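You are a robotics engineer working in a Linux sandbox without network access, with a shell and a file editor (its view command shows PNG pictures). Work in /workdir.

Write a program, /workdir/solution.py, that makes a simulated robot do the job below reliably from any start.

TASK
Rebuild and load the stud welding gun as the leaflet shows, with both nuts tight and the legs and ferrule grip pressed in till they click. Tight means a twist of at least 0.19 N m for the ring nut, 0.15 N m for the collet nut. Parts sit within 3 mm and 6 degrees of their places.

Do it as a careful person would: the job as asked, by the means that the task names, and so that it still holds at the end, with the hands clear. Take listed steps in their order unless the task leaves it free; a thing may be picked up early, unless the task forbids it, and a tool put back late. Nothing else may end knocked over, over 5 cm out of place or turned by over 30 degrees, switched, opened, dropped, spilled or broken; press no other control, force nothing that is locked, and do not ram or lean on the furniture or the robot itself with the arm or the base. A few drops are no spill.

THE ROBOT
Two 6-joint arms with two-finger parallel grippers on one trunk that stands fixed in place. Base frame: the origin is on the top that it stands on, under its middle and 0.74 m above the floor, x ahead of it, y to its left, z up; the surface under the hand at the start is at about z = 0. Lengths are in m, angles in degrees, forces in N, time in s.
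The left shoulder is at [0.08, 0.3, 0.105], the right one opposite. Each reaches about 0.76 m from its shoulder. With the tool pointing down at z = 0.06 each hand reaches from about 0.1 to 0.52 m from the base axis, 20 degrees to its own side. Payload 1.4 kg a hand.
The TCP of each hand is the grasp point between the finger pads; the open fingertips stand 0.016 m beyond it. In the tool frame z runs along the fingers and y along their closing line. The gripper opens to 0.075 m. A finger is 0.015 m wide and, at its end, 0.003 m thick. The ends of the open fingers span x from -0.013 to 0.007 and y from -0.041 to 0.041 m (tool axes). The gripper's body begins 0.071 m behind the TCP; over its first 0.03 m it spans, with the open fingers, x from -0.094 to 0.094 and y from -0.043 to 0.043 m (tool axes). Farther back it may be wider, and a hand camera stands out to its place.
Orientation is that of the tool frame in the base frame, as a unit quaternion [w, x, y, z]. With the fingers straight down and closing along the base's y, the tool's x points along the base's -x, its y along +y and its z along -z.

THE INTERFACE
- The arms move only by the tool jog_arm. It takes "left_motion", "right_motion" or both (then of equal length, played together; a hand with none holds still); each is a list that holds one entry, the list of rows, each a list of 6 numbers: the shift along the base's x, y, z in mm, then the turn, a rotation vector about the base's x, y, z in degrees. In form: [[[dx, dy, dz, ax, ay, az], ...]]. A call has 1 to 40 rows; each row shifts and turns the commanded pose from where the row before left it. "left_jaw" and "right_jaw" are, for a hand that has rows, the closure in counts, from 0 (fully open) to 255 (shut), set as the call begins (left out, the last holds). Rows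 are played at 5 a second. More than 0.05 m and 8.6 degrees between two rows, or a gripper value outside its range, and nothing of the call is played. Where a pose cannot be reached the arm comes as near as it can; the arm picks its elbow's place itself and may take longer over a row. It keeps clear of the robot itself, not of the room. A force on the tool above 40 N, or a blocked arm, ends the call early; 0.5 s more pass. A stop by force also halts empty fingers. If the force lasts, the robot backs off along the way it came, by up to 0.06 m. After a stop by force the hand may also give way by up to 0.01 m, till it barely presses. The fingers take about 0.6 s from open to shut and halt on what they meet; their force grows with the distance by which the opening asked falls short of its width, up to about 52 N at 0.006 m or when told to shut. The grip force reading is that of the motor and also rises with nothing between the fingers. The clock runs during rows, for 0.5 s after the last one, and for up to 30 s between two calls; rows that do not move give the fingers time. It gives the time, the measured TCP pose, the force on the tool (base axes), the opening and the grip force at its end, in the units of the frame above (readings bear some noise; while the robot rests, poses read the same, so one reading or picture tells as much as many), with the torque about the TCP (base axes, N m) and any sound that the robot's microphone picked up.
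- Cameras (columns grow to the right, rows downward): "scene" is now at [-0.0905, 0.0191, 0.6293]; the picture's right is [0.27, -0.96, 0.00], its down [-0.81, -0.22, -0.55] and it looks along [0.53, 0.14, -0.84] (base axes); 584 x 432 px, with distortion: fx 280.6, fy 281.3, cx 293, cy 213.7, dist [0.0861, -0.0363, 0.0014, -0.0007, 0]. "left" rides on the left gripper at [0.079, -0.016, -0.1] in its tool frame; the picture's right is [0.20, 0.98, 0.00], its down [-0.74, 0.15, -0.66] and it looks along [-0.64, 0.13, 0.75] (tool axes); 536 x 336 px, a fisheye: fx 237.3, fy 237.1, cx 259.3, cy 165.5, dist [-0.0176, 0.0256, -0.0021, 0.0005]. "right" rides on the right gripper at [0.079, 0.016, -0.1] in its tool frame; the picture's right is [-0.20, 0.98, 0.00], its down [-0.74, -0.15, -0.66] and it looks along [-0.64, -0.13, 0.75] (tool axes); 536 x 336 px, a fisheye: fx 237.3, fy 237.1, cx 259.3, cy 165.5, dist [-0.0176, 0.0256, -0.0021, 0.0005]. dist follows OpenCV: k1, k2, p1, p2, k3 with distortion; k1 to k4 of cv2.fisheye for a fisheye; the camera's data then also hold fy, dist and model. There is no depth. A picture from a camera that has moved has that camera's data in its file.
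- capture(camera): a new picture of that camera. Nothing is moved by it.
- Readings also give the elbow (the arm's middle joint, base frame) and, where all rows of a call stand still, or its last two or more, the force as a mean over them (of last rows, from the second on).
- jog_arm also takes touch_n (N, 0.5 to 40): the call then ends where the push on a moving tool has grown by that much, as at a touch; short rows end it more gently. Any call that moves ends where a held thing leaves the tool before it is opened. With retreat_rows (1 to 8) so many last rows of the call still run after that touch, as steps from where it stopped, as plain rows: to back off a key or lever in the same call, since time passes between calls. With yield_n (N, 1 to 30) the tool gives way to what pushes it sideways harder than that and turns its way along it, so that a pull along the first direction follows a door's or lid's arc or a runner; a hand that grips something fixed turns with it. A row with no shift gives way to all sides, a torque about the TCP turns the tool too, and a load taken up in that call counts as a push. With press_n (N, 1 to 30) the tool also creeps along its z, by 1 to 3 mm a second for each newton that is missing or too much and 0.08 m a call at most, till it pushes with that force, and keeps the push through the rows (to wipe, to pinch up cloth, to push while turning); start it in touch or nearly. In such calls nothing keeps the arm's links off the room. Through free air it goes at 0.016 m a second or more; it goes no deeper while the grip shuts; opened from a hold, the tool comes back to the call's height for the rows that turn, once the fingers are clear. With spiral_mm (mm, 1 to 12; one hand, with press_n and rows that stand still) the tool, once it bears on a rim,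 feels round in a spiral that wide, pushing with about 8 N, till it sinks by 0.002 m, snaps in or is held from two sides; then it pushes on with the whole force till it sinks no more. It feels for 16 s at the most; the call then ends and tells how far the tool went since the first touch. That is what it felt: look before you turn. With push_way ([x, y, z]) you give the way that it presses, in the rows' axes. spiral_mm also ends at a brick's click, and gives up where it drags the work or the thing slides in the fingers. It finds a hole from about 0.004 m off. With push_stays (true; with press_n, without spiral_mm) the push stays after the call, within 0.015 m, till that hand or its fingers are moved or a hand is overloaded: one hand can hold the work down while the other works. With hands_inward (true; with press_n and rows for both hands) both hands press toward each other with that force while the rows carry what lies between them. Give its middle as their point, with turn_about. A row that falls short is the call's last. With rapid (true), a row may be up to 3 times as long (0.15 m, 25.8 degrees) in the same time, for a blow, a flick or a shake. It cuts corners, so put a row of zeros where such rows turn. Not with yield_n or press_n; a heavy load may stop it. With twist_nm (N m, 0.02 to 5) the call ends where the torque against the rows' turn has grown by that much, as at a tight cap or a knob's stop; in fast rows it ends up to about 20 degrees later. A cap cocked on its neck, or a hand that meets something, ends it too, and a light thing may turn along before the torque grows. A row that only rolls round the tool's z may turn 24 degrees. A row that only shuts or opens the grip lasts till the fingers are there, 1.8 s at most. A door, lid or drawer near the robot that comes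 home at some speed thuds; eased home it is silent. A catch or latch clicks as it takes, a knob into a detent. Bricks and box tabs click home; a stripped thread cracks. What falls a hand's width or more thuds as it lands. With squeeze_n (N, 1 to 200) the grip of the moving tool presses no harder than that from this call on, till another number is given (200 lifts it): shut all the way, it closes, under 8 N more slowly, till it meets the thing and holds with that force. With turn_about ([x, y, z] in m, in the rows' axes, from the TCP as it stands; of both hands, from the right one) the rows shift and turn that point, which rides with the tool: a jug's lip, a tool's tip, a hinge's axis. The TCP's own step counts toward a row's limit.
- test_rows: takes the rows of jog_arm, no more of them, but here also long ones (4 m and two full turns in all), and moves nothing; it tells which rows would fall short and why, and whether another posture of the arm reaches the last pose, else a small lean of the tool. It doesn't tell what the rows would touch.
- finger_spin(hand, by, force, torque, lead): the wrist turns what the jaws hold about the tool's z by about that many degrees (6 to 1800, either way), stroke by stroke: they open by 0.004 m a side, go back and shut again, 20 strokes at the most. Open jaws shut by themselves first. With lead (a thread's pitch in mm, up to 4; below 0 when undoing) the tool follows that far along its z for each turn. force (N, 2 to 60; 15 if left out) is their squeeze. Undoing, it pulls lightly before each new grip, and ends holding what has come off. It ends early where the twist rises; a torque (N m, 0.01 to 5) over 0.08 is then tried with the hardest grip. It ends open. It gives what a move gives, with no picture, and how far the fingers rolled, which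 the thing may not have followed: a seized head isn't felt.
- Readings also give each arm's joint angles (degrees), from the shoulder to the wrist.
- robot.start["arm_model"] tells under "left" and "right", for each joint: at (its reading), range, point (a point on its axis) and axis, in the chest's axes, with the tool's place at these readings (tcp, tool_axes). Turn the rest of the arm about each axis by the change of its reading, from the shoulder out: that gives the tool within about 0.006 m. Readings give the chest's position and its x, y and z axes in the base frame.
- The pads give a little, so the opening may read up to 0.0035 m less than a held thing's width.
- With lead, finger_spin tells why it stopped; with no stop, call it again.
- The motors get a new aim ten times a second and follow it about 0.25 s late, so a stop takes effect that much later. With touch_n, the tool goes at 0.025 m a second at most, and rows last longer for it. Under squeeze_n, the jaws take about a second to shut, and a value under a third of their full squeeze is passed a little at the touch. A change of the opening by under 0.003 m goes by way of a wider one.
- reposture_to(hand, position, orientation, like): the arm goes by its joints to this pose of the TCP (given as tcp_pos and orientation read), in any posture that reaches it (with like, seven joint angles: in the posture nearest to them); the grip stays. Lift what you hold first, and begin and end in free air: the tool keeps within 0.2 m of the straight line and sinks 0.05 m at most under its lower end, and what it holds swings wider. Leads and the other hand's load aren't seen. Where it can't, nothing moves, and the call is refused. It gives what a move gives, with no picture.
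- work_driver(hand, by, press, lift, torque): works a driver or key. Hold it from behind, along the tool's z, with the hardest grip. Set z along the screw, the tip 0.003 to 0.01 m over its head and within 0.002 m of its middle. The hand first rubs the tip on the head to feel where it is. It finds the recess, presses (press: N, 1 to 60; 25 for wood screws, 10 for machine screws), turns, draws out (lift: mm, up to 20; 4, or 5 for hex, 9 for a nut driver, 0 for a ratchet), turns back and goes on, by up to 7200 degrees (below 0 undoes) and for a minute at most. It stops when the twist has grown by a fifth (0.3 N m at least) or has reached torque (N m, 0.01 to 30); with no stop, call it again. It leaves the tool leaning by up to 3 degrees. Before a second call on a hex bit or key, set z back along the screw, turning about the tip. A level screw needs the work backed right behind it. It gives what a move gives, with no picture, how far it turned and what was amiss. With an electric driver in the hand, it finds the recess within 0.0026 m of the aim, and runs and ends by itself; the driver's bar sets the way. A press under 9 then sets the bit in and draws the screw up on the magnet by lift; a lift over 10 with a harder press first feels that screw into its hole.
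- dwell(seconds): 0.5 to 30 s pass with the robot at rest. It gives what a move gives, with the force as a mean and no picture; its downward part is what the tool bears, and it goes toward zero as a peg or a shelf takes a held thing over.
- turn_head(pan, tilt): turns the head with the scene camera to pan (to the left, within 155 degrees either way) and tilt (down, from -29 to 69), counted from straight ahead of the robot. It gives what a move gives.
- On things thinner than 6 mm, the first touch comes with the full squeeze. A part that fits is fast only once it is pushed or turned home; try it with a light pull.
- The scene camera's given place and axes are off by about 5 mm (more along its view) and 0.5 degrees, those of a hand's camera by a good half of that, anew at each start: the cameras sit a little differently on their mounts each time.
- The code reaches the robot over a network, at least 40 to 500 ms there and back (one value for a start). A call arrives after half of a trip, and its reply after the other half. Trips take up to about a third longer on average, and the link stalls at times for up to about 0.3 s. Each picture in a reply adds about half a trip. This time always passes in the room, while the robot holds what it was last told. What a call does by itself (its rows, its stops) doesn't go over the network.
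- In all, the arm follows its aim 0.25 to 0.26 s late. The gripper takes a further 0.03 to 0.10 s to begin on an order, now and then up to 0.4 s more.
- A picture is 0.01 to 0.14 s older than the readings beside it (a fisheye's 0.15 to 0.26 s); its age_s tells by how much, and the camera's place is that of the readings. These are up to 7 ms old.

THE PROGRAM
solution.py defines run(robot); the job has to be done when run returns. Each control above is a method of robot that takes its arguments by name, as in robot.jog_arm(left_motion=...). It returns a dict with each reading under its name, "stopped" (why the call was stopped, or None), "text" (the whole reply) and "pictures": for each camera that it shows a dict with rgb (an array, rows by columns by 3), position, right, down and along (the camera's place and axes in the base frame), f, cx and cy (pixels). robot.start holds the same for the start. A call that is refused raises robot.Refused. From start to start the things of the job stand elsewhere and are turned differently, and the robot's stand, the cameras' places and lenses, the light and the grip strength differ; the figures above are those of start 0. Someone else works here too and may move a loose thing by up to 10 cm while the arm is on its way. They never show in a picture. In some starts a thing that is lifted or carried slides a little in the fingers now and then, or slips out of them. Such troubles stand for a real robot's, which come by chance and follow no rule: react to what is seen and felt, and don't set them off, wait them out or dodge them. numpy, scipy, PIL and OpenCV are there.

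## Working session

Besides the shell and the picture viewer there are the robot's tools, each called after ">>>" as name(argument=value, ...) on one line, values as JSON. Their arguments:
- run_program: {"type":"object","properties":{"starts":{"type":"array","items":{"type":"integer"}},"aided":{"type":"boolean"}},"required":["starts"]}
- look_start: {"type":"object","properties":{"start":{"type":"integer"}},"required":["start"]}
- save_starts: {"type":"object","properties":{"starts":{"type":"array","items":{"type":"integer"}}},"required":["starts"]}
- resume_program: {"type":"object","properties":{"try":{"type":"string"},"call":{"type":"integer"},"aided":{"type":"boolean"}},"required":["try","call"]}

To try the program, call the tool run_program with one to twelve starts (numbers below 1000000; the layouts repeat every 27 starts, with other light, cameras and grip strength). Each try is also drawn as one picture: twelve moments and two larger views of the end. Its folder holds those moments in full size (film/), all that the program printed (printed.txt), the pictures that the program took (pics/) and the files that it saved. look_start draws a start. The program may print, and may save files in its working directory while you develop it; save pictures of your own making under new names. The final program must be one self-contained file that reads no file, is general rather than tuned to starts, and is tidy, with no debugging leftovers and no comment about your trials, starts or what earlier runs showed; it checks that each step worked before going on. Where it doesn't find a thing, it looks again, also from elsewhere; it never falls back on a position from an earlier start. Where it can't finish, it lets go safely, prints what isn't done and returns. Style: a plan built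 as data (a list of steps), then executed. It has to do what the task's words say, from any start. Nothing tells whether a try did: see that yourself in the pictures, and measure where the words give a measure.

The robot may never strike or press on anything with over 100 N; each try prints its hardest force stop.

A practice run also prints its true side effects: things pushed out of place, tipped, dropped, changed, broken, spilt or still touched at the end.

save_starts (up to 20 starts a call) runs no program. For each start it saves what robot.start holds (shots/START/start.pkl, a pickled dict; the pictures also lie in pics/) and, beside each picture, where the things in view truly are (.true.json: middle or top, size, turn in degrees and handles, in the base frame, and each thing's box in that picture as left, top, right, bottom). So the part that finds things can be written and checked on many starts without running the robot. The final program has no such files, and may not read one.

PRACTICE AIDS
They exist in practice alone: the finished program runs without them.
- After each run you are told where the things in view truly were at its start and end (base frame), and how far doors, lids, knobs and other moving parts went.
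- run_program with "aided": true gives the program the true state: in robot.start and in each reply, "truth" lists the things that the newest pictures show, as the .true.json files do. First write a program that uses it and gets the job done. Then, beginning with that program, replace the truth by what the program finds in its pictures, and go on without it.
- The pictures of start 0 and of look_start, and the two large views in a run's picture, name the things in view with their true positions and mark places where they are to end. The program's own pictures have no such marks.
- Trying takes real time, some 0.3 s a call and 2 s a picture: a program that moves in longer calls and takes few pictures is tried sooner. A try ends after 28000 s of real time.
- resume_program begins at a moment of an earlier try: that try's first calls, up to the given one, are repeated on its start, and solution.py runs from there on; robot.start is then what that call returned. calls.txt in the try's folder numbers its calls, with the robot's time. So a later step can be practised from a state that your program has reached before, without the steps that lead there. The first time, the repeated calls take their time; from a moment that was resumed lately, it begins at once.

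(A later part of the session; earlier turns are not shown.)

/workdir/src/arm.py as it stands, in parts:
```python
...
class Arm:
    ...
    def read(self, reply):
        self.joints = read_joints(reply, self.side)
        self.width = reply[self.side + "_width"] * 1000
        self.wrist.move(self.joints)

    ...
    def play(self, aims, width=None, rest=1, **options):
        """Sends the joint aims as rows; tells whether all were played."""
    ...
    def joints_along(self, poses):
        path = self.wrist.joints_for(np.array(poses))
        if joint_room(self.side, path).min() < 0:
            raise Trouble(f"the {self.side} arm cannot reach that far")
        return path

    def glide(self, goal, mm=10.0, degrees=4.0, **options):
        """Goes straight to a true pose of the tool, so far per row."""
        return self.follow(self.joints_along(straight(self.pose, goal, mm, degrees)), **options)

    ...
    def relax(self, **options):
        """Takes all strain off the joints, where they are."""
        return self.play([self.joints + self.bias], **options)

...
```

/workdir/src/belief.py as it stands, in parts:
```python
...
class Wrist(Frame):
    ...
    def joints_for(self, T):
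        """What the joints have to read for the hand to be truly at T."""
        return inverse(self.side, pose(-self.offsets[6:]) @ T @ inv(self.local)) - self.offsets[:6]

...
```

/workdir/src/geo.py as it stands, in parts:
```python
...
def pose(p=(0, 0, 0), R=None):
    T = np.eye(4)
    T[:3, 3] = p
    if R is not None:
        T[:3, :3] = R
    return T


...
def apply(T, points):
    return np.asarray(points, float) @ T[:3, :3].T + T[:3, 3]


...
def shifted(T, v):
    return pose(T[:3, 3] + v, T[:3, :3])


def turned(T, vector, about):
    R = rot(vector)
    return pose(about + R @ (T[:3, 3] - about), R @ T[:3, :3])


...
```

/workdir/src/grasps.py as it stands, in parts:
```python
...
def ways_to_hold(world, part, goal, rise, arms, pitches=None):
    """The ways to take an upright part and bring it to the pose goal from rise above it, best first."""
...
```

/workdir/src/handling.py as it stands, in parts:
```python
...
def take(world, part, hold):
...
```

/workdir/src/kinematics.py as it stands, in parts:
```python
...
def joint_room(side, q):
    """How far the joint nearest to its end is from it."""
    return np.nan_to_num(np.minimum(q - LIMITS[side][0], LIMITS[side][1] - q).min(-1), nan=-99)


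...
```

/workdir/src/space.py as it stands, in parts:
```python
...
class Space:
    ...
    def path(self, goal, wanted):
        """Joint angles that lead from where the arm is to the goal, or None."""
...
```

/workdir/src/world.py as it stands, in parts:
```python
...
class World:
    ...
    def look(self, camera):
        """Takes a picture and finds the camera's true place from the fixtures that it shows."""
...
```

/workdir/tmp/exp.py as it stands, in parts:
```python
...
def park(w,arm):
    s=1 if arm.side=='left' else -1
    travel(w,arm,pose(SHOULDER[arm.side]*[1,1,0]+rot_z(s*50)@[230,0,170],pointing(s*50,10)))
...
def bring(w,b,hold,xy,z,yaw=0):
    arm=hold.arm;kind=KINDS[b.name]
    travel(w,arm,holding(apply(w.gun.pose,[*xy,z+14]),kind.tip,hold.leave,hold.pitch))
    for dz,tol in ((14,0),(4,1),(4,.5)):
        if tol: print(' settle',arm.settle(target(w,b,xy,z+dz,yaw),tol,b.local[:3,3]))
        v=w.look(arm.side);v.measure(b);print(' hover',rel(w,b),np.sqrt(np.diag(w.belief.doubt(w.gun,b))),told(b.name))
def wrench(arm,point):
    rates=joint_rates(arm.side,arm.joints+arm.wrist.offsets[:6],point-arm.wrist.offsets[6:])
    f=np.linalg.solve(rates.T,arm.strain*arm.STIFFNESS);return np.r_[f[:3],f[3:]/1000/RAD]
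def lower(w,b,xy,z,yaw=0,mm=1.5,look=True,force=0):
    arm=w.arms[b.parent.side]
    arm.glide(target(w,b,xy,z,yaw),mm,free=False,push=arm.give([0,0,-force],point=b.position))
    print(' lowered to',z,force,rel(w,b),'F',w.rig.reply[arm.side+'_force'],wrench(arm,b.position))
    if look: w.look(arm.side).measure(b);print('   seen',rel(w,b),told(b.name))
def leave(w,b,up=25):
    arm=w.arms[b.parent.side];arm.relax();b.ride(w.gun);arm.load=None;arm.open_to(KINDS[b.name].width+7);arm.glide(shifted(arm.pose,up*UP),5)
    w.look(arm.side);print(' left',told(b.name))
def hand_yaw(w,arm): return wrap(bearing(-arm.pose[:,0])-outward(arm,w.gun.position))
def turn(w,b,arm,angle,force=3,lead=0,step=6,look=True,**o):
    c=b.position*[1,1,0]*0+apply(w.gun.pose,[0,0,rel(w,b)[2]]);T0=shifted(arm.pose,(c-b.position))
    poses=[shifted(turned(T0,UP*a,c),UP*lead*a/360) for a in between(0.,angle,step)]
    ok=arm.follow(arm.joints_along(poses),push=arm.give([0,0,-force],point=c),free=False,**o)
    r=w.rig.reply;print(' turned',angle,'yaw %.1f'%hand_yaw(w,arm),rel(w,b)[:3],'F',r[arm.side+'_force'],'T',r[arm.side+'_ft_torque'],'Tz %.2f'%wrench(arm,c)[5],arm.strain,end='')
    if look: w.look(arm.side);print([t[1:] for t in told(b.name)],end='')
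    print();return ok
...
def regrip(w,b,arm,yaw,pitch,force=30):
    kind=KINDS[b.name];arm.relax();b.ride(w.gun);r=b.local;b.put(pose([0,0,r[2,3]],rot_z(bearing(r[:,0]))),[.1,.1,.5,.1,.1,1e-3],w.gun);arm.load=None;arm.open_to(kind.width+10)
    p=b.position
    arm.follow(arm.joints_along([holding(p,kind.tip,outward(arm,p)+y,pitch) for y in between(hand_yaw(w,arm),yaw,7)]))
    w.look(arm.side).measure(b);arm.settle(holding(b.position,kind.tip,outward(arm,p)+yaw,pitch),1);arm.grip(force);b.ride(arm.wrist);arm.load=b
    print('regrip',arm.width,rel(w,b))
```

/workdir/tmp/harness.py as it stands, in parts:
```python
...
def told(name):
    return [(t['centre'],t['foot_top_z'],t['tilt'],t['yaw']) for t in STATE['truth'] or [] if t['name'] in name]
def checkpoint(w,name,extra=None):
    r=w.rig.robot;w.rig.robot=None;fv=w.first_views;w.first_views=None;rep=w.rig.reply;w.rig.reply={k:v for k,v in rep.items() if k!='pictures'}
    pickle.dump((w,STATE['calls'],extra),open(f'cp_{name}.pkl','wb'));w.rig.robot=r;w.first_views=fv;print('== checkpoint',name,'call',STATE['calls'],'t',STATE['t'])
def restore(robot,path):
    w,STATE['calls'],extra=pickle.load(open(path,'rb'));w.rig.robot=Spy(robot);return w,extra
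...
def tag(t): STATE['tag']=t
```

>>> resume_program(try="014_start14", call=185, aided=true)

```text
start 14: the program ran to its end; ended at 342 s after 33 calls; force stops 0; side effects: sg ring is still touched; picture: runs/015_start14/film.png
truly, at the start (base frame, m): plunge spring middle [0.152, 0.125, 0.011], turned 104.0 degrees; gun piston middle [0.226, 0.306, 0.029], turned -44.0 degrees; dust bellows middle [0.328, 0.258, 0.011], turned -129.0 degrees; stud collet middle [0.329, -0.117, 0.019], turned -42.0 degrees; long weld stud middle [0.38, -0.145, 0.029], turned -90.0 degrees; foot plate middle [0.232, -0.088, 0.006], turned -7.0 degrees; ceramic ferrule middle [0.185, -0.023, 0.008], turned -165.0 degrees; ring nut middle [0.24, 0.252, 0.008], turned -91.0 degrees; collet nut middle [0.232, 0.466, 0.008], turned 163.0 degrees; gun leg middle [0.38, -0.195, 0.063], turned -90.0 degrees; gun leg middle [0.38, -0.245, 0.063], turned -90.0 degrees; ferrule grip middle [0.3, -0.347, 0.01], turned -8.0 degrees; leaflet middle [0.556, 0.392, 0.133], turned -75.0 degrees
truly, at the end (base frame, m): gun piston middle [0.33, 0.1, 0.141], turned -89.0 degrees; dust bellows middle [0.328, 0.258, 0.011], turned -129.0 degrees; stud collet middle [0.329, -0.117, 0.019], turned -42.0 degrees; long weld stud middle [0.38, -0.145, 0.029], turned -90.0 degrees; foot plate middle [0.232, -0.088, 0.006], turned -7.0 degrees; ceramic ferrule middle [0.185, -0.023, 0.008], turned -165.0 degrees; ring nut middle [0.33, 0.1, 0.123], turned -143.0 degrees; gun leg middle [0.38, -0.195, 0.063], turned -90.0 degrees; gun leg middle [0.38, -0.245, 0.063], turned -90.0 degrees; ferrule grip middle [0.3, -0.347, 0.01], turned -8.0 degrees; leaflet middle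 [0.556, 0.392, 0.133], turned -75.0 degrees
0 yaw 55.86 F [1.9, -2.1, 2.1] T [0.29, 0.12, 0.04] Tz 0.03 [-0.05  0.04 -0.02  0.05  0.02  0.1 ] 47.0 [([0.115, 0.131], 0, -128.0)] []
0.1 yaw 55.77 F [-0.2, -0.6, 0.3] T [0.19, 0.13, 0.04] Tz -0.09 [-0.01 -0.04  0.03 -0.04 -0.11 -0.46] 47.0 [([0.115, 0.131], 0, -128.0)] []
0.2 yaw 55.70 F [0.3, 0.4, -0.3] T [0.32, 0.16, 0.12] Tz -0.18 [-0.12 -0.    0.    0.   -0.17 -1.01] 47.0 [([0.115, 0.131], 0, -128.0)] []
0.3 yaw 55.57 F [1.4, -2.0, 2.5] T [0.27, 0.2, 0.17] Tz -0.27 [-0.15  0.03 -0.03  0.05 -0.29 -1.55] 47.0 [([0.115, 0.131], 0, -128.0)] []
0.4 yaw 55.43 F [0.9, -1.4, 1.1] T [0.23, 0.19, 0.23] Tz -0.37 [-0.26  0.    0.02  0.02 -0.36 -2.02] 47.0 [([0.115, 0.131], 0, -128.0)] []
0.5 yaw 54.74 F [2.3, -0.6, 2.5] T [0.18, 0.17, 0.22] Tz -0.37 [-0.34 -0.01 -0.01  0.09 -0.35 -2.06] 47.0 [([0.115, 0.131], 0, -129.0)] []
0.6 yaw 53.58 F [1.1, -0.7, 2.7] T [-0.22, -0.09, 0.24] Tz -0.35 [-0.36  0.09 -0.12  0.3  -0.47 -2.11] 47.0 [([0.115, 0.131], 0, -130.0)] []
0.7 yaw 52.00 F [1.4, 0.9, 1.3] T [-0.12, -0.07, 0.29] Tz -0.41 [-0.52 -0.03  0.02  0.24 -0.38 -2.27] 47.0 [([0.115, 0.131], 0, -131.0)] []
0.8 yaw 49.90 F [2.4, -0.4, 1.0] T [0.01, 0.06, 0.27] Tz -0.41 [-0.56  0.    0.02  0.41 -0.48 -2.33] 46.800000000000004 [([0.115, 0.131], 0, -132.0)] []
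1 yaw 46.19 F [0.9, 0.8, 0.5] T [-0.05, 0.02, 0.21] Tz -0.36 [-0.49  0.03 -0.01  0.67 -1.01 -2.03] 46.300000000000004 [([0.115, 0.131], 0, -133.0)] []
1.2 yaw 41.77 F [0.5, 0.6, 0.6] T [-0.31, -0.09, 0.34] Tz -0.45 [-0.6  -0.01  0.01  0.72 -1.13 -2.52] 45.6 [([0.115, 0.131], 0, -133.0)] []
1.4 yaw 36.39 F [2.2, 0.2, 1.2] T [-0.31, -0.06, 0.29] Tz -0.44 [-0.76  0.02 -0.11  0.67 -0.9  -2.61] 45.6 [([0.115, 0.131], 0, -137.0)] []
1.6 yaw 30.24 F [2.6, 0.2, 2.0] T [-0.22, 0.03, 0.39] Tz -0.52 [-0.95  0.01 -0.1   0.69 -0.95 -3.01] 45.6 [([0.115, 0.131], 0, -142.0)] []
1.8 yaw 24.15 F [2.1, 1.0, 1.5] T [-0.08, 0.01, 0.59] Tz -0.75 [-1.05 -0.02 -0.02  0.9  -1.52 -4.11] 45.8 [([0.115, 0.131], 0, -143.0)] []
2 yaw 13.73 F [1.1, -0.9, 0.2] T [0.1, -0.03, 0.23] Tz -0.32 [-0.79 -0.    0.01  1.51 -1.69 -1.61] 44.1 [([0.115, 0.131], 0, -143.0)] []
  ! 217 pictures stopped in row 5 (left hand): the held thing left the tool; the commanded pose is now the measured one {}
2.3 yaw -0.17 F [-2.1, 1.5, -1.9] T [0.01, -0.03, 0.0] Tz 0.14 [-0.12  0.06 -0.68  0.75  0.04 -0.12] 11.799999999999999 [([0.115, 0.131], 0, -143.0)] []
real 31 s cpu 2 s
```

```bash
cd /workdir; cat runs/015*/printed.txt | cut -c1-230
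```

```text
0 yaw 55.86 F [1.9, -2.1, 2.1] T [0.29, 0.12, 0.04] Tz 0.03 [-0.05  0.04 -0.02  0.05  0.02  0.1 ] 47.0 [([0.115, 0.131], 0, -128.0)] []
0.1 yaw 55.77 F [-0.2, -0.6, 0.3] T [0.19, 0.13, 0.04] Tz -0.09 [-0.01 -0.04  0.03 -0.04 -0.11 -0.46] 47.0 [([0.115, 0.131], 0, -128.0)] []
0.2 yaw 55.70 F [0.3, 0.4, -0.3] T [0.32, 0.16, 0.12] Tz -0.18 [-0.12 -0.    0.    0.   -0.17 -1.01] 47.0 [([0.115, 0.131], 0, -128.0)] []
0.3 yaw 55.57 F [1.4, -2.0, 2.5] T [0.27, 0.2, 0.17] Tz -0.27 [-0.15  0.03 -0.03  0.05 -0.29 -1.55] 47.0 [([0.115, 0.131], 0, -128.0)] []
0.4 yaw 55.43 F [0.9, -1.4, 1.1] T [0.23, 0.19, 0.23] Tz -0.37 [-0.26  0.    0.02  0.02 -0.36 -2.02] 47.0 [([0.115, 0.131], 0, -128.0)] []
0.5 yaw 54.74 F [2.3, -0.6, 2.5] T [0.18, 0.17, 0.22] Tz -0.37 [-0.34 -0.01 -0.01  0.09 -0.35 -2.06] 47.0 [([0.115, 0.131], 0, -129.0)] []
0.6 yaw 53.58 F [1.1, -0.7, 2.7] T [-0.22, -0.09, 0.24] Tz -0.35 [-0.36  0.09 -0.12  0.3  -0.47 -2.11] 47.0 [([0.115, 0.131], 0, -130.0)] []
0.7 yaw 52.00 F [1.4, 0.9, 1.3] T [-0.12, -0.07, 0.29] Tz -0.41 [-0.52 -0.03  0.02  0.24 -0.38 -2.27] 47.0 [([0.115, 0.131], 0, -131.0)] []
0.8 yaw 49.90 F [2.4, -0.4, 1.0] T [0.01, 0.06, 0.27] Tz -0.41 [-0.56  0.    0.02  0.41 -0.48 -2.33] 46.800000000000004 [([0.115, 0.131], 0, -132.0)] []
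1 yaw 46.19 F [0.9, 0.8, 0.5] T [-0.05, 0.02, 0.21] Tz -0.36 [-0.49  0.03 -0.01  0.67 -1.01 -2.03] 46.300000000000004 [([0.115, 0.131], 0, -133.0)] []
1.2 yaw 41.77 F [0.5, 0.6, 0.6] T [-0.31, -0.09, 0.34] Tz -0.45 [-0.6  -0.01  0.01  0.72 -1.13 -2.52] 45.6 [([0.115, 0.131], 0, -133.0)] []
1.4 yaw 36.39 F [2.2, 0.2, 1.2] T [-0.31, -0.06, 0.29] Tz -0.44 [-0.76  0.02 -0.11  0.67 -0.9  -2.61] 45.6 [([0.115, 0.131], 0, -137.0)] []
1.6 yaw 30.24 F [2.6, 0.2, 2.0] T [-0.22, 0.03, 0.39] Tz -0.52 [-0.95  0.01 -0.1   0.69 -0.95 -3.01] 45.6 [([0.115, 0.131], 0, -142.0)] []
1.8 yaw 24.15 F [2.1, 1.0, 1.5] T [-0.08, 0.01, 0.59] Tz -0.75 [-1.05 -0.02 -0.02  0.9  -1.52 -4.11] 45.8 [([0.115, 0.131], 0, -143.0)] []
2 yaw 13.73 F [1.1, -0.9, 0.2] T [0.1, -0.03, 0.23] Tz -0.32 [-0.79 -0.    0.01  1.51 -1.69 -1.61] 44.1 [([0.115, 0.131], 0, -143.0)] []
  ! 217 pictures stopped in row 5 (left hand): the held thing left the tool; the commanded pose is now the measured one {}
2.3 yaw -0.17 F [-2.1, 1.5, -1.9] T [0.01, -0.03, 0.0] Tz 0.14 [-0.12  0.06 -0.68  0.75  0.04 -0.12] 11.799999999999999 [([0.115, 0.131], 0, -143.0)] []
real 31 s cpu 2 s
```

```bash
cd /workdir; cat > solution.py <<'E'
import sys
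sys.path[:0]=['/workdir/tmp']
from exp import *
@guarded
def run(robot):
    w,_=restore(robot,'/workdir/runs/014_start14/cp_ring_stop.pkl')
    L,R=w.arms['left'],w.arms['right']
    name='ring nut';b=w.parts[name];tag(name);L.relax()
    KINDS[name].tip=2.5
    regrip(w,b,L,30,5,200)
    c=b.position;T0=L.pose
    for a in list(range(0,30,2))+list(range(30,70,4)):
        L.play([L.joints_along([turned(T0,-a*UP,c)])[0]+L.bias],rest=2)
        r=w.rig.reply;w.look('left')
        print(a,'yaw %.2f'%hand_yaw(w,L),'F',r['left_force'],'T',r['left_ft_torque'],'Tz %.2f'%wrench(L,c)[5],L.strain,'%.1f'%L.width,r['left_grip_force'],[t[1:] for t in told(b.name)],w.rig.heard)
        if a==16: checkpoint(w,'ring_tight')
E
```

```text
(no output)
```

>>> resume_program(try="014_start14", call=185, aided=true)

```text
start 14: the program ran to its end; ended at 365 s after 57 calls; force stops 0; side effects: sg ring is still touched; picture: runs/016_start14/film.png
truly, at the start (base frame, m): plunge spring middle [0.152, 0.125, 0.011], turned 104.0 degrees; gun piston middle [0.226, 0.306, 0.029], turned -44.0 degrees; dust bellows middle [0.328, 0.258, 0.011], turned -129.0 degrees; stud collet middle [0.329, -0.117, 0.019], turned -42.0 degrees; long weld stud middle [0.38, -0.145, 0.029], turned -90.0 degrees; foot plate middle [0.232, -0.088, 0.006], turned -7.0 degrees; ceramic ferrule middle [0.185, -0.023, 0.008], turned -165.0 degrees; ring nut middle [0.24, 0.252, 0.008], turned -91.0 degrees; collet nut middle [0.232, 0.466, 0.008], turned 163.0 degrees; gun leg middle [0.38, -0.195, 0.063], turned -90.0 degrees; gun leg middle [0.38, -0.245, 0.063], turned -90.0 degrees; ferrule grip middle [0.3, -0.347, 0.01], turned -8.0 degrees; leaflet middle [0.556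, 0.392, 0.133], turned -75.0 degrees
truly, at the end (base frame, m): gun piston middle [0.33, 0.1, 0.141], turned -89.0 degrees; dust bellows middle [0.328, 0.258, 0.011], turned -129.0 degrees; stud collet middle [0.329, -0.117, 0.019], turned -42.0 degrees; long weld stud middle [0.38, -0.145, 0.029], turned -90.0 degrees; foot plate middle [0.232, -0.088, 0.006], turned -7.0 degrees; ceramic ferrule middle [0.185, -0.023, 0.008], turned -165.0 degrees; ring nut middle [0.33, 0.1, 0.123], turned -143.0 degrees; collet nut middle [0.232, 0.466, 0.008], turned 163.0 degrees; gun leg middle [0.38, -0.195, 0.063], turned -90.0 degrees; gun leg middle [0.38, -0.245, 0.063], turned -90.0 degrees; ferrule grip middle [0.3, -0.347, 0.01], turned -8.0 degrees; leaflet middle [0.556, 0.392, 0.133], turned -75.0 degrees
1.1, 2.1, -0.6] T [-0.01, 0.0, 0.42] Tz -0.52 [-0.32  0.34 -0.47  0.38 -0.21 -2.67] 47.0 53.3 [([0.115, 0.131], 0, -141.0)] []
== checkpoint ring_tight call 210 t 332.2
18 yaw 15.15 F [-1.0, 1.3, -1.7] T [0.06, 0.07, 0.4] Tz -0.55 [-0.37  0.37 -0.53  0.46 -0.21 -2.76] 47.0 52.7 [([0.115, 0.131], 0, -143.0)] []
20 yaw 14.94 F [-2.8, 1.3, -2.2] T [-0.07, 0.06, 0.65] Tz -0.80 [-0.54  0.2  -0.33  0.21 -0.25 -4.38] 47.0 53.4 [([0.115, 0.131], 0, -143.0)] []
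22 yaw 14.79 F [-1.9, 0.4, -2.3] T [-0.09, 0.1, 0.93] Tz -1.08 [-0.69  0.24 -0.38  0.25 -0.43 -5.99] 47.0 53.4 [([0.115, 0.131], 0, -143.0)] []
24 yaw 12.36 F [-2.4, 1.1, -0.6] T [-0.04, 0.08, 0.84] Tz -1.01 [-0.68  0.23 -0.39  0.12 -0.28 -5.57] 47.0 52.8 [([0.115, 0.131], 0, -143.0)] []
26 yaw 9.20 F [-2.9, 2.1, -1.7] T [0.04, -0.02, 0.65] Tz -0.85 [-0.6   0.21 -0.39 -0.19 -0.19 -4.66] 47.0 52.7 [([0.115, 0.131], 0, -143.0)] []
28 yaw 6.97 F [-1.4, 0.8, -0.7] T [0.05, -0.01, 0.67] Tz -0.79 [-0.52  0.22 -0.38 -0.18 -0.26 -4.41] 46.8 51.3 [([0.115, 0.131], 0, -143.0)] []
30 yaw 2.16 F [-0.3, 0.9, -0.2] T [0.13, 0.0, 0.2] Tz -0.36 [-0.44  0.29 -0.53  0.24  0.18 -1.77] 45.8 47.1 [([0.115, 0.131], 0, -143.0)] []
34 yaw 0.06 F [-1.4, 1.8, -1.6] T [0.04, -0.02, 0.5] Tz -0.64 [-0.57  0.25 -0.46  0.15  0.09 -3.47] 45.8 47.6 [([0.115, 0.131], 0, -143.0)] []
38 yaw -1.11 F [-0.9, 1.2, -0.3] T [-0.06, 0.08, 0.87] Tz -1.05 [-0.82  0.07 -0.34  0.11 -0.14 -5.9 ] 45.8 46.5 [([0.115, 0.131], 0, -143.0)] []
42 yaw -3.29 F [-4.1, 0.8, -2.5] T [0.28, -0.34, 1.23] Tz -1.34 [-1.05  0.04 -0.16  0.17 -0.27 -7.55] 45.8 47.1 [([0.115, 0.131], 0, -143.0)] []
46 yaw -7.21 F [0.2, -0.6, -0.1] T [0.09, 0.04, 1.27] Tz -1.36 [-0.95 -0.03 -0.06  0.62 -0.33 -7.8 ] 46.2 49.4 [([0.115, 0.131], 0, -143.0)] []
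50 yaw -12.27 F [0.0, -0.5, -0.4] T [0.11, 0.06, 1.07] Tz -1.20 [-0.87 -0.06 -0.    0.99 -0.15 -6.84] 47.1 51.7 [([0.115, 0.131], 0, -143.0)] []
54 yaw -20.53 F [-2.1, -0.8, -0.9] T [0.09, -0.18, 0.46] Tz -0.57 [-0.41 -0.15  0.31  1.3   0.45 -3.15] 45.6 46.5 [([0.115, 0.131], 0, -143.0)] []
58 yaw -24.45 F [-1.5, 1.0, -0.3] T [0.07, -0.08, 0.51] Tz -0.61 [-0.38 -0.33  0.54  1.4   0.82 -3.31] 45.4 44.4 [([0.115, 0.131], 0, -143.0)] []
62 yaw -27.16 F [0.3, -3.8, 2.0] T [0.18, -0.18, 0.67] Tz -0.82 [-0.28 -0.41  0.75  1.58  0.69 -4.55] 45.5 43.9 [([0.115, 0.131], 0, -143.0)] []
66 yaw -36.40 F [0.9, -1.3, 0.7] T [-0.05, -0.03, -0.09] Tz -0.11 [ 0.05 -0.48  0.88  1.48  1.57 -0.17] 42.2 50.3 [([0.115, 0.131], 0, -143.0)] []
real 54 s cpu 3 s
```

```bash
cd /workdir; cat runs/016*/printed.txt | cut -c1-230
```

```text
regrip 47.0 [  -0.11   -0.03  115.46    0.01   -0.04 -130.33]
0 yaw 30.05 F [-0.2, -0.3, 1.2] T [0.01, 0.0, 0.02] Tz -0.00 [-0.03  0.    0.    0.   -0.11  0.  ] 47.0 53.6 [([0.115, 0.131], 0, -128.0)] []
2 yaw 29.72 F [1.6, -1.6, 1.0] T [0.2, 0.0, 0.25] Tz -0.29 [-0.22  0.14 -0.2   0.06 -0.08 -1.46] 47.0 52.8 [([0.115, 0.131], 0, -129.0)] []
4 yaw 28.72 F [-1.4, 0.8, -0.8] T [0.03, 0.02, 0.28] Tz -0.48 [-0.17  0.26 -0.36  0.16 -0.27 -2.45] 47.0 52.7 [([0.115, 0.131], 0, -130.0)] []
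6 yaw 26.80 F [-0.9, -0.7, 1.1] T [0.4, 0.04, 0.28] Tz -0.51 [-0.22  0.36 -0.48  0.28 -0.28 -2.51] 47.0 53.0 [([0.115, 0.131], 0, -132.0)] []
8 yaw 24.89 F [-0.9, -1.2, 0.7] T [0.57, 0.04, 0.32] Tz -0.53 [-0.24  0.46 -0.59  0.42 -0.33 -2.57] 47.0 52.4 [([0.115, 0.131], 0, -133.0)] []
10 yaw 22.93 F [-2.3, 2.3, -3.0] T [-0.03, -0.09, 0.37] Tz -0.50 [-0.22  0.25 -0.37  0.23 -0.42 -2.64] 47.0 53.1 [([0.115, 0.131], 0, -135.0)] []
12 yaw 21.04 F [-2.0, 1.4, -0.5] T [0.03, 0.14, 0.35] Tz -0.53 [-0.27  0.36 -0.47  0.35 -0.36 -2.71] 47.0 53.3 [([0.115, 0.131], 0, -137.0)] []
14 yaw 19.18 F [-1.1, 0.2, -0.1] T [0.04, 0.09, 0.39] Tz -0.57 [-0.3   0.44 -0.59  0.44 -0.3  -2.85] 47.0 52.9 [([0.115, 0.131], 0, -139.0)] []
16 yaw 17.01 F [-1.1, 2.1, -0.6] T [-0.01, 0.0, 0.42] Tz -0.52 [-0.32  0.34 -0.47  0.38 -0.21 -2.67] 47.0 53.3 [([0.115, 0.131], 0, -141.0)] []
== checkpoint ring_tight call 210 t 332.2
18 yaw 15.15 F [-1.0, 1.3, -1.7] T [0.06, 0.07, 0.4] Tz -0.55 [-0.37  0.37 -0.53  0.46 -0.21 -2.76] 47.0 52.7 [([0.115, 0.131], 0, -143.0)] []
20 yaw 14.94 F [-2.8, 1.3, -2.2] T [-0.07, 0.06, 0.65] Tz -0.80 [-0.54  0.2  -0.33  0.21 -0.25 -4.38] 47.0 53.4 [([0.115, 0.131], 0, -143.0)] []
22 yaw 14.79 F [-1.9, 0.4, -2.3] T [-0.09, 0.1, 0.93] Tz -1.08 [-0.69  0.24 -0.38  0.25 -0.43 -5.99] 47.0 53.4 [([0.115, 0.131], 0, -143.0)] []
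24 yaw 12.36 F [-2.4, 1.1, -0.6] T [-0.04, 0.08, 0.84] Tz -1.01 [-0.68  0.23 -0.39  0.12 -0.28 -5.57] 47.0 52.8 [([0.115, 0.131], 0, -143.0)] []
26 yaw 9.20 F [-2.9, 2.1, -1.7] T [0.04, -0.02, 0.65] Tz -0.85 [-0.6   0.21 -0.39 -0.19 -0.19 -4.66] 47.0 52.7 [([0.115, 0.131], 0, -143.0)] []
28 yaw 6.97 F [-1.4, 0.8, -0.7] T [0.05, -0.01, 0.67] Tz -0.79 [-0.52  0.22 -0.38 -0.18 -0.26 -4.41] 46.8 51.3 [([0.115, 0.131], 0, -143.0)] []
30 yaw 2.16 F [-0.3, 0.9, -0.2] T [0.13, 0.0, 0.2] Tz -0.36 [-0.44  0.29 -0.53  0.24  0.18 -1.77] 45.8 47.1 [([0.115, 0.131], 0, -143.0)] []
34 yaw 0.06 F [-1.4, 1.8, -1.6] T [0.04, -0.02, 0.5] Tz -0.64 [-0.57  0.25 -0.46  0.15  0.09 -3.47] 45.8 47.6 [([0.115, 0.131], 0, -143.0)] []
38 yaw -1.11 F [-0.9, 1.2, -0.3] T [-0.06, 0.08, 0.87] Tz -1.05 [-0.82  0.07 -0.34  0.11 -0.14 -5.9 ] 45.8 46.5 [([0.115, 0.131], 0, -143.0)] []
42 yaw -3.29 F [-4.1, 0.8, -2.5] T [0.28, -0.34, 1.23] Tz -1.34 [-1.05  0.04 -0.16  0.17 -0.27 -7.55] 45.8 47.1 [([0.115, 0.131], 0, -143.0)] []
46 yaw -7.21 F [0.2, -0.6, -0.1] T [0.09, 0.04, 1.27] Tz -1.36 [-0.95 -0.03 -0.06  0.62 -0.33 -7.8 ] 46.2 49.4 [([0.115, 0.131], 0, -143.0)] []
50 yaw -12.27 F [0.0, -0.5, -0.4] T [0.11, 0.06, 1.07] Tz -1.20 [-0.87 -0.06 -0.    0.99 -0.15 -6.84] 47.1 51.7 [([0.115, 0.131], 0, -143.0)] []
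54 yaw -20.53 F [-2.1, -0.8, -0.9] T [0.09, -0.18, 0.46] Tz -0.57 [-0.41 -0.15  0.31  1.3   0.45 -3.15] 45.6 46.5 [([0.115, 0.131], 0, -143.0)] []
58 yaw -24.45 F [-1.5, 1.0, -0.3] T [0.07, -0.08, 0.51] Tz -0.61 [-0.38 -0.33  0.54  1.4   0.82 -3.31] 45.4 44.4 [([0.115, 0.131], 0, -143.0)] []
62 yaw -27.16 F [0.3, -3.8, 2.0] T [0.18, -0.18, 0.67] Tz -0.82 [-0.28 -0.41  0.75  1.58  0.69 -4.55] 45.5 43.9 [([0.115, 0.131], 0, -143.0)] []
66 yaw -36.40 F [0.9, -1.3, 0.7] T [-0.05, -0.03, -0.09] Tz -0.11 [ 0.05 -0.48  0.88  1.48  1.57 -0.17] 42.2 50.3 [([0.115, 0.131], 0, -143.0)] []
real 54 s cpu 3 s
```

```bash
cd /workdir; cat > solution.py <<'E'
import sys
sys.path[:0]=['/workdir/tmp']
from exp import *
@guarded
def run(robot):
    w,_=restore(robot,'/workdir/runs/016_start14/cp_ring_tight.pkl')
    L,R=w.arms['left'],w.arms['right']
    b=w.parts['ring nut'];leave(w,b,60);b.put(pose([0,0,115]),FIXED,w.gun)
    for name,z,zs,arms in (('dust bellows',170,(160,145,135,131,128,125),[L]),('stud collet',170,(164,156,150,146,143),[L,R]),('collet nut',182,(175,170,166,163,160,157),[L,R])):
        b=w.parts[name];tag(name)
        hold=ways_to_hold(w,b,w.gun.pose@pose([0,0,z-6]),20,arms)[0];print(name,hold.arm.side,hold.pitch,hold.take,hold.leave)
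        if hold.arm is R: park(w,L)
        take(w,b,hold);print(' taken',hold.arm.width,told(name));bring(w,b,hold,(0,0),z)
        for zz in zs: lower(w,b,(0,0),zz,mm=2)
        if name=='collet nut': break
        leave(w,b,45 if name[0]=='d' else 25)
        z=told(name)[0][1][0]*1000;b.put(pose([0,0,z]),FIXED,w.gun)
        if hold.arm is R: park(w,R)
        checkpoint(w,name.split()[-1])
    checkpoint(w,'cnut_down')
E
```

```text
(no output)
```

>>> resume_program(try="016_start14", call=210, aided=true)

```text
start 14: the program ran to its end; ended at 335 s after 2 calls; force stops 0; side effects: none; picture: runs/017_start14/film.png
truly, at the start (base frame, m): plunge spring middle [0.152, 0.125, 0.011], turned 104.0 degrees; gun piston middle [0.226, 0.306, 0.029], turned -44.0 degrees; dust bellows middle [0.328, 0.258, 0.011], turned -129.0 degrees; stud collet middle [0.329, -0.117, 0.019], turned -42.0 degrees; long weld stud middle [0.38, -0.145, 0.029], turned -90.0 degrees; foot plate middle [0.232, -0.088, 0.006], turned -7.0 degrees; ceramic ferrule middle [0.185, -0.023, 0.008], turned -165.0 degrees; ring nut middle [0.24, 0.252, 0.008], turned -91.0 degrees; collet nut middle [0.232, 0.466, 0.008], turned 163.0 degrees; gun leg middle [0.38, -0.195, 0.063], turned -90.0 degrees; gun leg middle [0.38, -0.245, 0.063], turned -90.0 degrees; ferrule grip middle [0.3, -0.347, 0.01], turned -8.0 degrees; leaflet middle [0.556, 0.392, 0.133], turned -75.0 degrees
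truly, at the end (base frame, m): gun piston middle [0.33, 0.1, 0.141], turned -89.0 degrees; dust bellows middle [0.328, 0.258, 0.011], turned -129.0 degrees; stud collet middle [0.329, -0.117, 0.019], turned -42.0 degrees; long weld stud middle [0.38, -0.145, 0.029], turned -90.0 degrees; foot plate middle [0.232, -0.088, 0.006], turned -7.0 degrees; ceramic ferrule middle [0.185, -0.023, 0.008], turned -165.0 degrees; ring nut middle [0.33, 0.1, 0.123], turned -141.0 degrees; gun leg middle [0.38, -0.195, 0.063], turned -90.0 degrees; gun leg middle [0.38, -0.245, 0.063], turned -90.0 degrees; ferrule grip middle [0.3, -0.347, 0.01], turned -8.0 degrees; leaflet middle [0.556, 0.392, 0.133], turned -75.0 degrees
Traceback (most recent call last):
  File "/workdir/tmp/harness.py", line 55, in run
    try: f(robot)
         ~^^^^^^^
  File "solution.py", line 8, in run
    b=w.parts['ring nut'];leave(w,b,60);b.put(pose([0,0,115]),FIXED,w.gun)
                          ~~~~~^^^^^^^^
  File "/workdir/tmp/exp.py", line 25, in leave
    arm=w.arms[b.parent.side];arm.relax();b.ride(w.gun);arm.load=None;arm.open_to(KINDS[b.name].width+7);arm.glide(shifted(arm.pose,up*UP),5)
                                                                                                         ~~~~~~~~~^^^^^^^^^^^^^^^^^^^^^^^^^^^
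  File "/workdir/src/arm.py", line 101, in glide
    return self.follow(self.joints_along(straight(self.pose, goal, mm, degrees)), **options)
                       ~~~~~~~~~~~~~~~~~^^^^^^^^^^^^^^^^^^^^^^^^^^^^^^^^^^^^^^^^
  File "/workdir/src/arm.py", line 96, in joints_along
    raise Trouble(f"the {self.side} arm cannot reach that far")
arm.Trouble: the left arm cannot reach that far

real 2 s cpu 0 s
```

```bash
cd /workdir; cat runs/017*/printed.txt | cut -c1-200
```

```text
Traceback (most recent call last):
  File "/workdir/tmp/harness.py", line 55, in run
    try: f(robot)
         ~^^^^^^^
  File "solution.py", line 8, in run
    b=w.parts['ring nut'];leave(w,b,60);b.put(pose([0,0,115]),FIXED,w.gun)
                          ~~~~~^^^^^^^^
  File "/workdir/tmp/exp.py", line 25, in leave
    arm=w.arms[b.parent.side];arm.relax();b.ride(w.gun);arm.load=None;arm.open_to(KINDS[b.name].width+7);arm.glide(shifted(arm.pose,up*UP),5)
                                                                                                         ~~~~~~~~~^^^^^^^^^^^^^^^^^^^^^^^^^^^
  File "/workdir/src/arm.py", line 101, in glide
    return self.follow(self.joints_along(straight(self.pose, goal, mm, degrees)), **options)
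                       ~~~~~~~~~~~~~~~~~^^^^^^^^^^^^^^^^^^^^^^^^^^^^^^^^^^^^^^^^
  File "/workdir/src/arm.py", line 96, in joints_along
    raise Trouble(f"the {self.side} arm cannot reach that far")
arm.Trouble: the left arm cannot reach that far

real 2 s cpu 0 s
```

```bash
cd /workdir; python3 - <<'E'
s=open('tmp/exp.py').read()
s=s.replace("arm.glide(shifted(arm.pose,up*UP),5)","rise(arm,up)")
s+='''def rise(arm,dz):
    T=shifted(arm.pose,dz*UP)
    for p in range(0,40,3):
        G=turned(T,-p*T[:3,1],apply(T,[0,0,15]))
        if joint_room(arm.side,arm.wrist.joints_for(G))>2: break
    arm.glide(G,5)
'''
open('tmp/exp.py','w').write(s)
E
```

```text
(no output)
```

>>> resume_program(try="016_start14", call=210, aided=true)

```text
start 14: the program ran to its end; ended at 502 s after 118 calls; force stops 0; side effects: sg nut is still touched; picture: runs/018_start14/film.png
truly, at the start (base frame, m): plunge spring middle [0.152, 0.125, 0.011], turned 104.0 degrees; gun piston middle [0.226, 0.306, 0.029], turned -44.0 degrees; dust bellows middle [0.328, 0.258, 0.011], turned -129.0 degrees; stud collet middle [0.329, -0.117, 0.019], turned -42.0 degrees; long weld stud middle [0.38, -0.145, 0.029], turned -90.0 degrees; foot plate middle [0.232, -0.088, 0.006], turned -7.0 degrees; ceramic ferrule middle [0.185, -0.023, 0.008], turned -165.0 degrees; ring nut middle [0.24, 0.252, 0.008], turned -91.0 degrees; collet nut middle [0.232, 0.466, 0.008], turned 163.0 degrees; gun leg middle [0.38, -0.195, 0.063], turned -90.0 degrees; gun leg middle [0.38, -0.245, 0.063], turned -90.0 degrees; ferrule grip middle [0.3, -0.347, 0.01], turned -8.0 degrees; leaflet middle [0.556, 0.392, 0.133], turned -75.0 degrees
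truly, at the end (base frame, m): gun piston middle [0.33, 0.1, 0.141], turned -90.0 degrees; dust bellows middle [0.331, 0.1, 0.142], turned -176.0 degrees; stud collet middle [0.33, 0.1, 0.173], turned -21.0 degrees; long weld stud middle [0.38, -0.145, 0.029], turned -90.0 degrees; foot plate middle [0.232, -0.088, 0.006], turned -7.0 degrees; ceramic ferrule middle [0.185, -0.023, 0.008], turned -165.0 degrees; ring nut middle [0.33, 0.1, 0.123], turned -141.0 degrees; collet nut middle [0.33, 0.1, 0.169], turned 64.0 degrees; gun leg middle [0.38, -0.195, 0.063], turned -90.0 degrees; gun leg middle [0.38, -0.245, 0.063], turned -90.0 degrees; ferrule grip middle [0.3, -0.347, 0.01], turned -8.0 degrees; leaflet middle [0.556, 0.392, 0.133], turned -75.0 degrees
0.192], 1, -21.0)]
 lowered to 146 0 [ -0.38  -0.55 154.11  -0.34  -0.79 -21.36] F [0.2, 0.4, 8.0] [ -0.98   1.4  -10.54  -0.9   -1.    -0.03]
   seen [ -0.11  -0.38 154.48  -0.33  -0.87 -21.33] [([0.33, 0.099, 0.173], [0.154, 0.192], 1, -21.0)]
 lowered to 143 0 [  0.16  -0.5  154.36  -0.53  -1.26 -21.32] F [-0.9, 0.7, 9.7] [ -0.97   1.13 -12.24  -0.93  -1.11  -0.02]
   seen [  0.11  -0.41 154.52  -0.52  -1.29 -21.33] [([0.33, 0.099, 0.173], [0.154, 0.192], 2, -21.0)]
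 left [([0.33, 0.1, 0.173], [0.154, 0.192], 0, -21.0)]
== checkpoint collet call 288 t 443.9
collet nut left 20 64.34689742428182 -36.419675321330885
 taken 26.1 [([0.232, 0.466, 0.027], [0.019, 0.035], 0, 163.0)]
 hover [  1.17  -2.12 197.29  -0.97  -0.83  63.57] [0.2  0.43 0.38 0.42 0.22 0.3 ] [([0.332, 0.097, 0.205], [0.196, 0.213], 1, 63.0)]
 settle False
 hover [ -0.59  -0.96 186.93  -0.23  -0.08  63.66] [0.16 0.38 0.32 0.36 0.19 0.3 ] [([0.33, 0.098, 0.194], [0.186, 0.202], 0, 63.0)]
 settle True
 hover [ -0.34   0.18 186.58  -0.21  -0.3   63.78] [0.15 0.34 0.29 0.31 0.17 0.3 ] [([0.331, 0.099, 0.194], [0.186, 0.202], 1, 63.0)]
 lowered to 175 0 [  0.34  -0.25 175.23  -0.4   -0.17  63.79] F [1.9, -2.5, 1.3] [-5.54  5.63 -5.78 -1.66 -1.7  -0.04]
   seen [  0.18  -0.51 175.15  -0.26  -0.14  63.79] [([0.331, 0.099, 0.183], [0.174, 0.191], 1, 63.0)]
 lowered to 170 0 [  0.01  -0.14 170.46  -0.38  -0.14  63.83] F [0.9, -1.8, 1.1] [-5.56  5.58 -5.83 -1.66 -1.73 -0.05]
   seen [ -0.2   -0.12 170.29  -0.3   -0.13  63.78] [([0.331, 0.099, 0.178], [0.17, 0.186], 1, 63.0)]
 lowered to 166 0 [ -0.15  -0.33 168.    -0.39  -0.13  63.76] F [1.5, -1.0, 0.6] [-8.36  7.26 -9.38 -2.23 -2.61 -0.01]
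   seen [ -0.14  -0.2  167.99  -0.29  -0.08  63.79] [([0.331, 0.099, 0.176], [0.167, 0.184], 1, 63.0)]
 lowered to 163 0 [ -0.08   0.18 162.51  -0.37  -0.2   63.82] F [2.0, -2.7, 0.5] [-3.38  3.25 -2.5  -0.94 -1.02 -0.03]
   seen [ -0.25   0.08 162.62  -0.33  -0.08  63.81] [([0.331, 0.099, 0.17], [0.162, 0.178], 1, 63.0)]
 lowered to 160 0 [ -1.1   -0.55 161.71  -0.37  -0.07  63.74] F [1.8, -1.4, 4.1] [-5.65  5.41 -7.04 -1.65 -1.86 -0.01]
   seen [ -0.77  -0.01 161.85  -0.28  -0.06  63.81] [([0.33, 0.1, 0.169], [0.161, 0.177], 0, 64.0)]
 lowered to 157 0 [ -1.06   0.07 161.74  -0.85  -0.29  63.68] F [2.0, -1.0, 3.4] [-4.85  4.94 -7.42 -1.54 -1.69 -0.03]
   seen [ -1.01   0.33 161.78  -0.79  -0.22  63.79] [([0.33, 0.1, 0.169], [0.161, 0.177], 1, 64.0)]
== checkpoint cnut_down call 328 t 501.1
real 124 s cpu 6 s
```

```bash
cd /workdir; cat runs/018*/printed.txt | cut -c1-200
```

```text
 left [([0.33, 0.1, 0.123], [0.115, 0.131], 0, -141.0)]
dust bellows left 20 1.2847841630812304 -46.537321711700535
 taken 28.9 [([0.327, 0.259, 0.029], [0.018, 0.039], 0, -129.0)]
 hover [   2.8    -0.66  184.39    1.43   -1.02 -176.96] [0.31 0.28 0.32 0.28 0.27 0.3 ] [([0.333, 0.099, 0.194], [0.183, 0.204], 0, -176.0)]
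 settle True
 hover [   0.11   -0.71  173.95    1.06   -0.13 -177.31] [0.27 0.24 0.27 0.24 0.23 0.3 ] [([0.33, 0.099, 0.184], [0.173, 0.194], 1, -177.0)]
 settle False
 hover [   0.22   -0.66  173.15    0.84   -0.   -177.28] [0.25 0.22 0.25 0.21 0.21 0.3 ] [([0.33, 0.099, 0.183], [0.172, 0.194], 1, -177.0)]
 lowered to 160 0 [   0.24    0.43  160.47    0.56   -0.04 -177.12] F [0.8, -2.1, 2.2] [-5.65  3.99 -5.3  -1.24 -1.68  0.04]
   seen [  -0.06   -0.12  160.25    0.73   -0.04 -177.24] [([0.33, 0.1, 0.17], [0.159, 0.181], 1, -177.0)]
 lowered to 145 0 [   0.04    0.37  145.56    0.33    0.24 -177.19] F [2.6, -1.0, 0.5] [-8.17  5.49 -7.21 -1.74 -2.41  0.11]
   seen [  -0.35    0.4   145.36    0.35    0.43 -177.22] [([0.33, 0.1, 0.155], [0.144, 0.167], 2, -177.0)]
 lowered to 135 0 [  -0.29   -0.18  135.2     0.31    0.49 -177.31] F [1.7, -2.1, 2.2] [-8.33  6.61 -7.17 -2.03 -2.47  0.1 ]
   seen [  -0.37    0.49  135.08    0.26    0.74 -177.22] [([0.33, 0.1, 0.145], [0.134, 0.156], 2, -176.0)]
 lowered to 131 0 [   0.36    0.2   131.99    0.47    0.57 -177.19] F [1.7, -0.9, 2.5] [-9.62  7.55 -8.56 -2.36 -2.84  0.09]
   seen [   0.35    0.09  132.28    0.47    0.64 -177.19] [([0.331, 0.1, 0.142], [0.131, 0.153], 2, -176.0)]
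 lowered to 128 0 [   0.56    0.17  131.96    0.76    0.2  -177.13] F [1.2, -1.0, 3.8] [-11.01   8.12 -11.25  -2.62  -3.32   0.13]
   seen [   0.46    0.11  132.1     0.83    0.34 -177.17] [([0.331, 0.1, 0.142], [0.131, 0.153], 1, -176.0)]
 lowered to 125 0 [   0.37   -0.14  131.87    1.55   -0.2  -177.22] F [0.9, -1.8, 3.6] [ -8.52   6.76 -10.94  -2.26  -2.67   0.1 ]
   seen [   0.43    0.06  131.95    1.63   -0.11 -177.19] [([0.331, 0.1, 0.142], [0.131, 0.153], 1, -176.0)]
 left [([0.331, 0.1, 0.142], [0.131, 0.152], 0, -176.0)]
== checkpoint bellows call 254 t 396.3
stud collet left 25 -57.046007148463545 -36.53472719033732
 taken 11.1 [([0.328, -0.117, 0.034], [0.015, 0.053], 1, -42.0)]
 hover [  2.82   0.07 188.37   0.19  -0.58 -21.1 ] [0.42 0.19 0.37 0.19 0.46 0.3 ] [([0.333, 0.099, 0.207], [0.188, 0.226], 1, -21.0)]
 settle True
 hover [ -0.11   1.22 173.55   0.4    0.26 -21.16] [0.37 0.15 0.32 0.16 0.41 0.3 ] [([0.331, 0.101, 0.192], [0.173, 0.211], 0, -21.0)]
 settle False
 hover [ -0.34   0.23 173.08   0.18   0.32 -21.24] [0.35 0.14 0.3  0.14 0.38 0.3 ] [([0.331, 0.1, 0.191], [0.172, 0.21], 0, -21.0)]
 lowered to 164 0 [ -1.02   0.21 164.22   0.1    0.2  -21.33] F [1.4, -0.4, 0.1] [-6.29  4.45 -6.56 -1.53 -2.16  0.06]
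   seen [ -0.91   0.45 164.19   0.11   0.13 -21.29] [([0.33, 0.1, 0.182], [0.163, 0.201], 0, -21.0)]
 lowered to 156 0 [ -0.78  -0.03 156.09   0.04   0.1  -21.35] F [2.7, -1.0, 1.4] [-5.2   3.94 -5.05 -1.32 -1.77  0.03]
   seen [ -0.9    0.29 156.04   0.07   0.11 -21.31] [([0.33, 0.1, 0.174], [0.155, 0.193], 0, -21.0)]
 lowered to 150 0 [ -0.6    0.18 154.93  -0.15  -0.58 -21.33] F [1.4, -0.5, 3.9] [-4.85  3.92 -7.6  -1.44 -1.84  0.01]
   seen [ -0.64  -0.02 154.92  -0.2   -0.58 -21.32] [([0.33, 0.099, 0.173], [0.154, 0.192], 1, -21.0)]
 lowered to 146 0 [ -0.38  -0.55 154.11  -0.34  -0.79 -21.36] F [0.2, 0.4, 8.0] [ -0.98   1.4  -10.54  -0.9   -1.    -0.03]
   seen [ -0.11  -0.38 154.48  -0.33  -0.87 -21.33] [([0.33, 0.099, 0.173], [0.154, 0.192], 1, -21.0)]
 lowered to 143 0 [  0.16  -0.5  154.36  -0.53  -1.26 -21.32] F [-0.9, 0.7, 9.7] [ -0.97   1.13 -12.24  -0.93  -1.11  -0.02]
   seen [  0.11  -0.41 154.52  -0.52  -1.29 -21.33] [([0.33, 0.099, 0.173], [0.154, 0.192], 2, -21.0)]
 left [([0.33, 0.1, 0.173], [0.154, 0.192], 0, -21.0)]
== checkpoint collet call 288 t 443.9
collet nut left 20 64.34689742428182 -36.419675321330885
 taken 26.1 [([0.232, 0.466, 0.027], [0.019, 0.035], 0, 163.0)]
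 hover [  1.17  -2.12 197.29  -0.97  -0.83  63.57] [0.2  0.43 0.38 0.42 0.22 0.3 ] [([0.332, 0.097, 0.205], [0.196, 0.213], 1, 63.0)]
 settle False
 hover [ -0.59  -0.96 186.93  -0.23  -0.08  63.66] [0.16 0.38 0.32 0.36 0.19 0.3 ] [([0.33, 0.098, 0.194], [0.186, 0.202], 0, 63.0)]
 settle True
 hover [ -0.34   0.18 186.58  -0.21  -0.3   63.78] [0.15 0.34 0.29 0.31 0.17 0.3 ] [([0.331, 0.099, 0.194], [0.186, 0.202], 1, 63.0)]
 lowered to 175 0 [  0.34  -0.25 175.23  -0.4   -0.17  63.79] F [1.9, -2.5, 1.3] [-5.54  5.63 -5.78 -1.66 -1.7  -0.04]
   seen [  0.18  -0.51 175.15  -0.26  -0.14  63.79] [([0.331, 0.099, 0.183], [0.174, 0.191], 1, 63.0)]
 lowered to 170 0 [  0.01  -0.14 170.46  -0.38  -0.14  63.83] F [0.9, -1.8, 1.1] [-5.56  5.58 -5.83 -1.66 -1.73 -0.05]
   seen [ -0.2   -0.12 170.29  -0.3   -0.13  63.78] [([0.331, 0.099, 0.178], [0.17, 0.186], 1, 63.0)]
 lowered to 166 0 [ -0.15  -0.33 168.    -0.39  -0.13  63.76] F [1.5, -1.0, 0.6] [-8.36  7.26 -9.38 -2.23 -2.61 -0.01]
   seen [ -0.14  -0.2  167.99  -0.29  -0.08  63.79] [([0.331, 0.099, 0.176], [0.167, 0.184], 1, 63.0)]
 lowered to 163 0 [ -0.08   0.18 162.51  -0.37  -0.2   63.82] F [2.0, -2.7, 0.5] [-3.38  3.25 -2.5  -0.94 -1.02 -0.03]
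   seen [ -0.25   0.08 162.62  -0.33  -0.08  63.81] [([0.331, 0.099, 0.17], [0.162, 0.178], 1, 63.0)]
 lowered to 160 0 [ -1.1   -0.55 161.71  -0.37  -0.07  63.74] F [1.8, -1.4, 4.1] [-5.65  5.41 -7.04 -1.65 -1.86 -0.01]
   seen [ -0.77  -0.01 161.85  -0.28  -0.06  63.81] [([0.33, 0.1, 0.169], [0.161, 0.177], 0, 64.0)]
 lowered to 157 0 [ -1.06   0.07 161.74  -0.85  -0.29  63.68] F [2.0, -1.0, 3.4] [-4.85  4.94 -7.42 -1.54 -1.69 -0.03]
   seen [ -1.01   0.33 161.78  -0.79  -0.22  63.79] [([0.33, 0.1, 0.169], [0.161, 0.177], 1, 64.0)]
== checkpoint cnut_down call 328 t 501.1
real 124 s cpu 6 s
```

```bash
cd /workdir; cat > solution.py <<'E'
import sys
sys.path[:0]=['/workdir/tmp']
from exp import *
@guarded
def run(robot):
    w,_=restore(robot,'/workdir/runs/018_start14/cp_cnut_down.pkl')
    L,R=w.arms['left'],w.arms['right']
    name='collet nut';b=w.parts[name];tag(name);L.relax()
    for k in range(12):
        if k: regrip(w,b,L,66,20,200)
        if not turn(w,b,L,-(hand_yaw(w,L)+66),force=2,lead=1.5,twist_nm=0.15): break
    KINDS[name].tip=2.5
    regrip(w,b,L,30,15,200)
    c=b.position;T0=L.pose
    for a in list(range(0,30,2))+list(range(30,50,4)):
        L.play([L.joints_along([turned(T0,-a*UP,c)])[0]+L.bias],rest=2)
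        r=w.rig.reply;w.look('left')
        print(a,'yaw %.2f'%hand_yaw(w,L),'F',r['left_force'],'T',r['left_ft_torque'],'Tz %.2f'%wrench(L,c)[5],L.strain,'%.1f'%L.width,r['left_grip_force'],[t[1:] for t in told(b.name)],w.rig.heard)
        if a==16: checkpoint(w,'cnut_tight')
E
```

```text
(no output)
```

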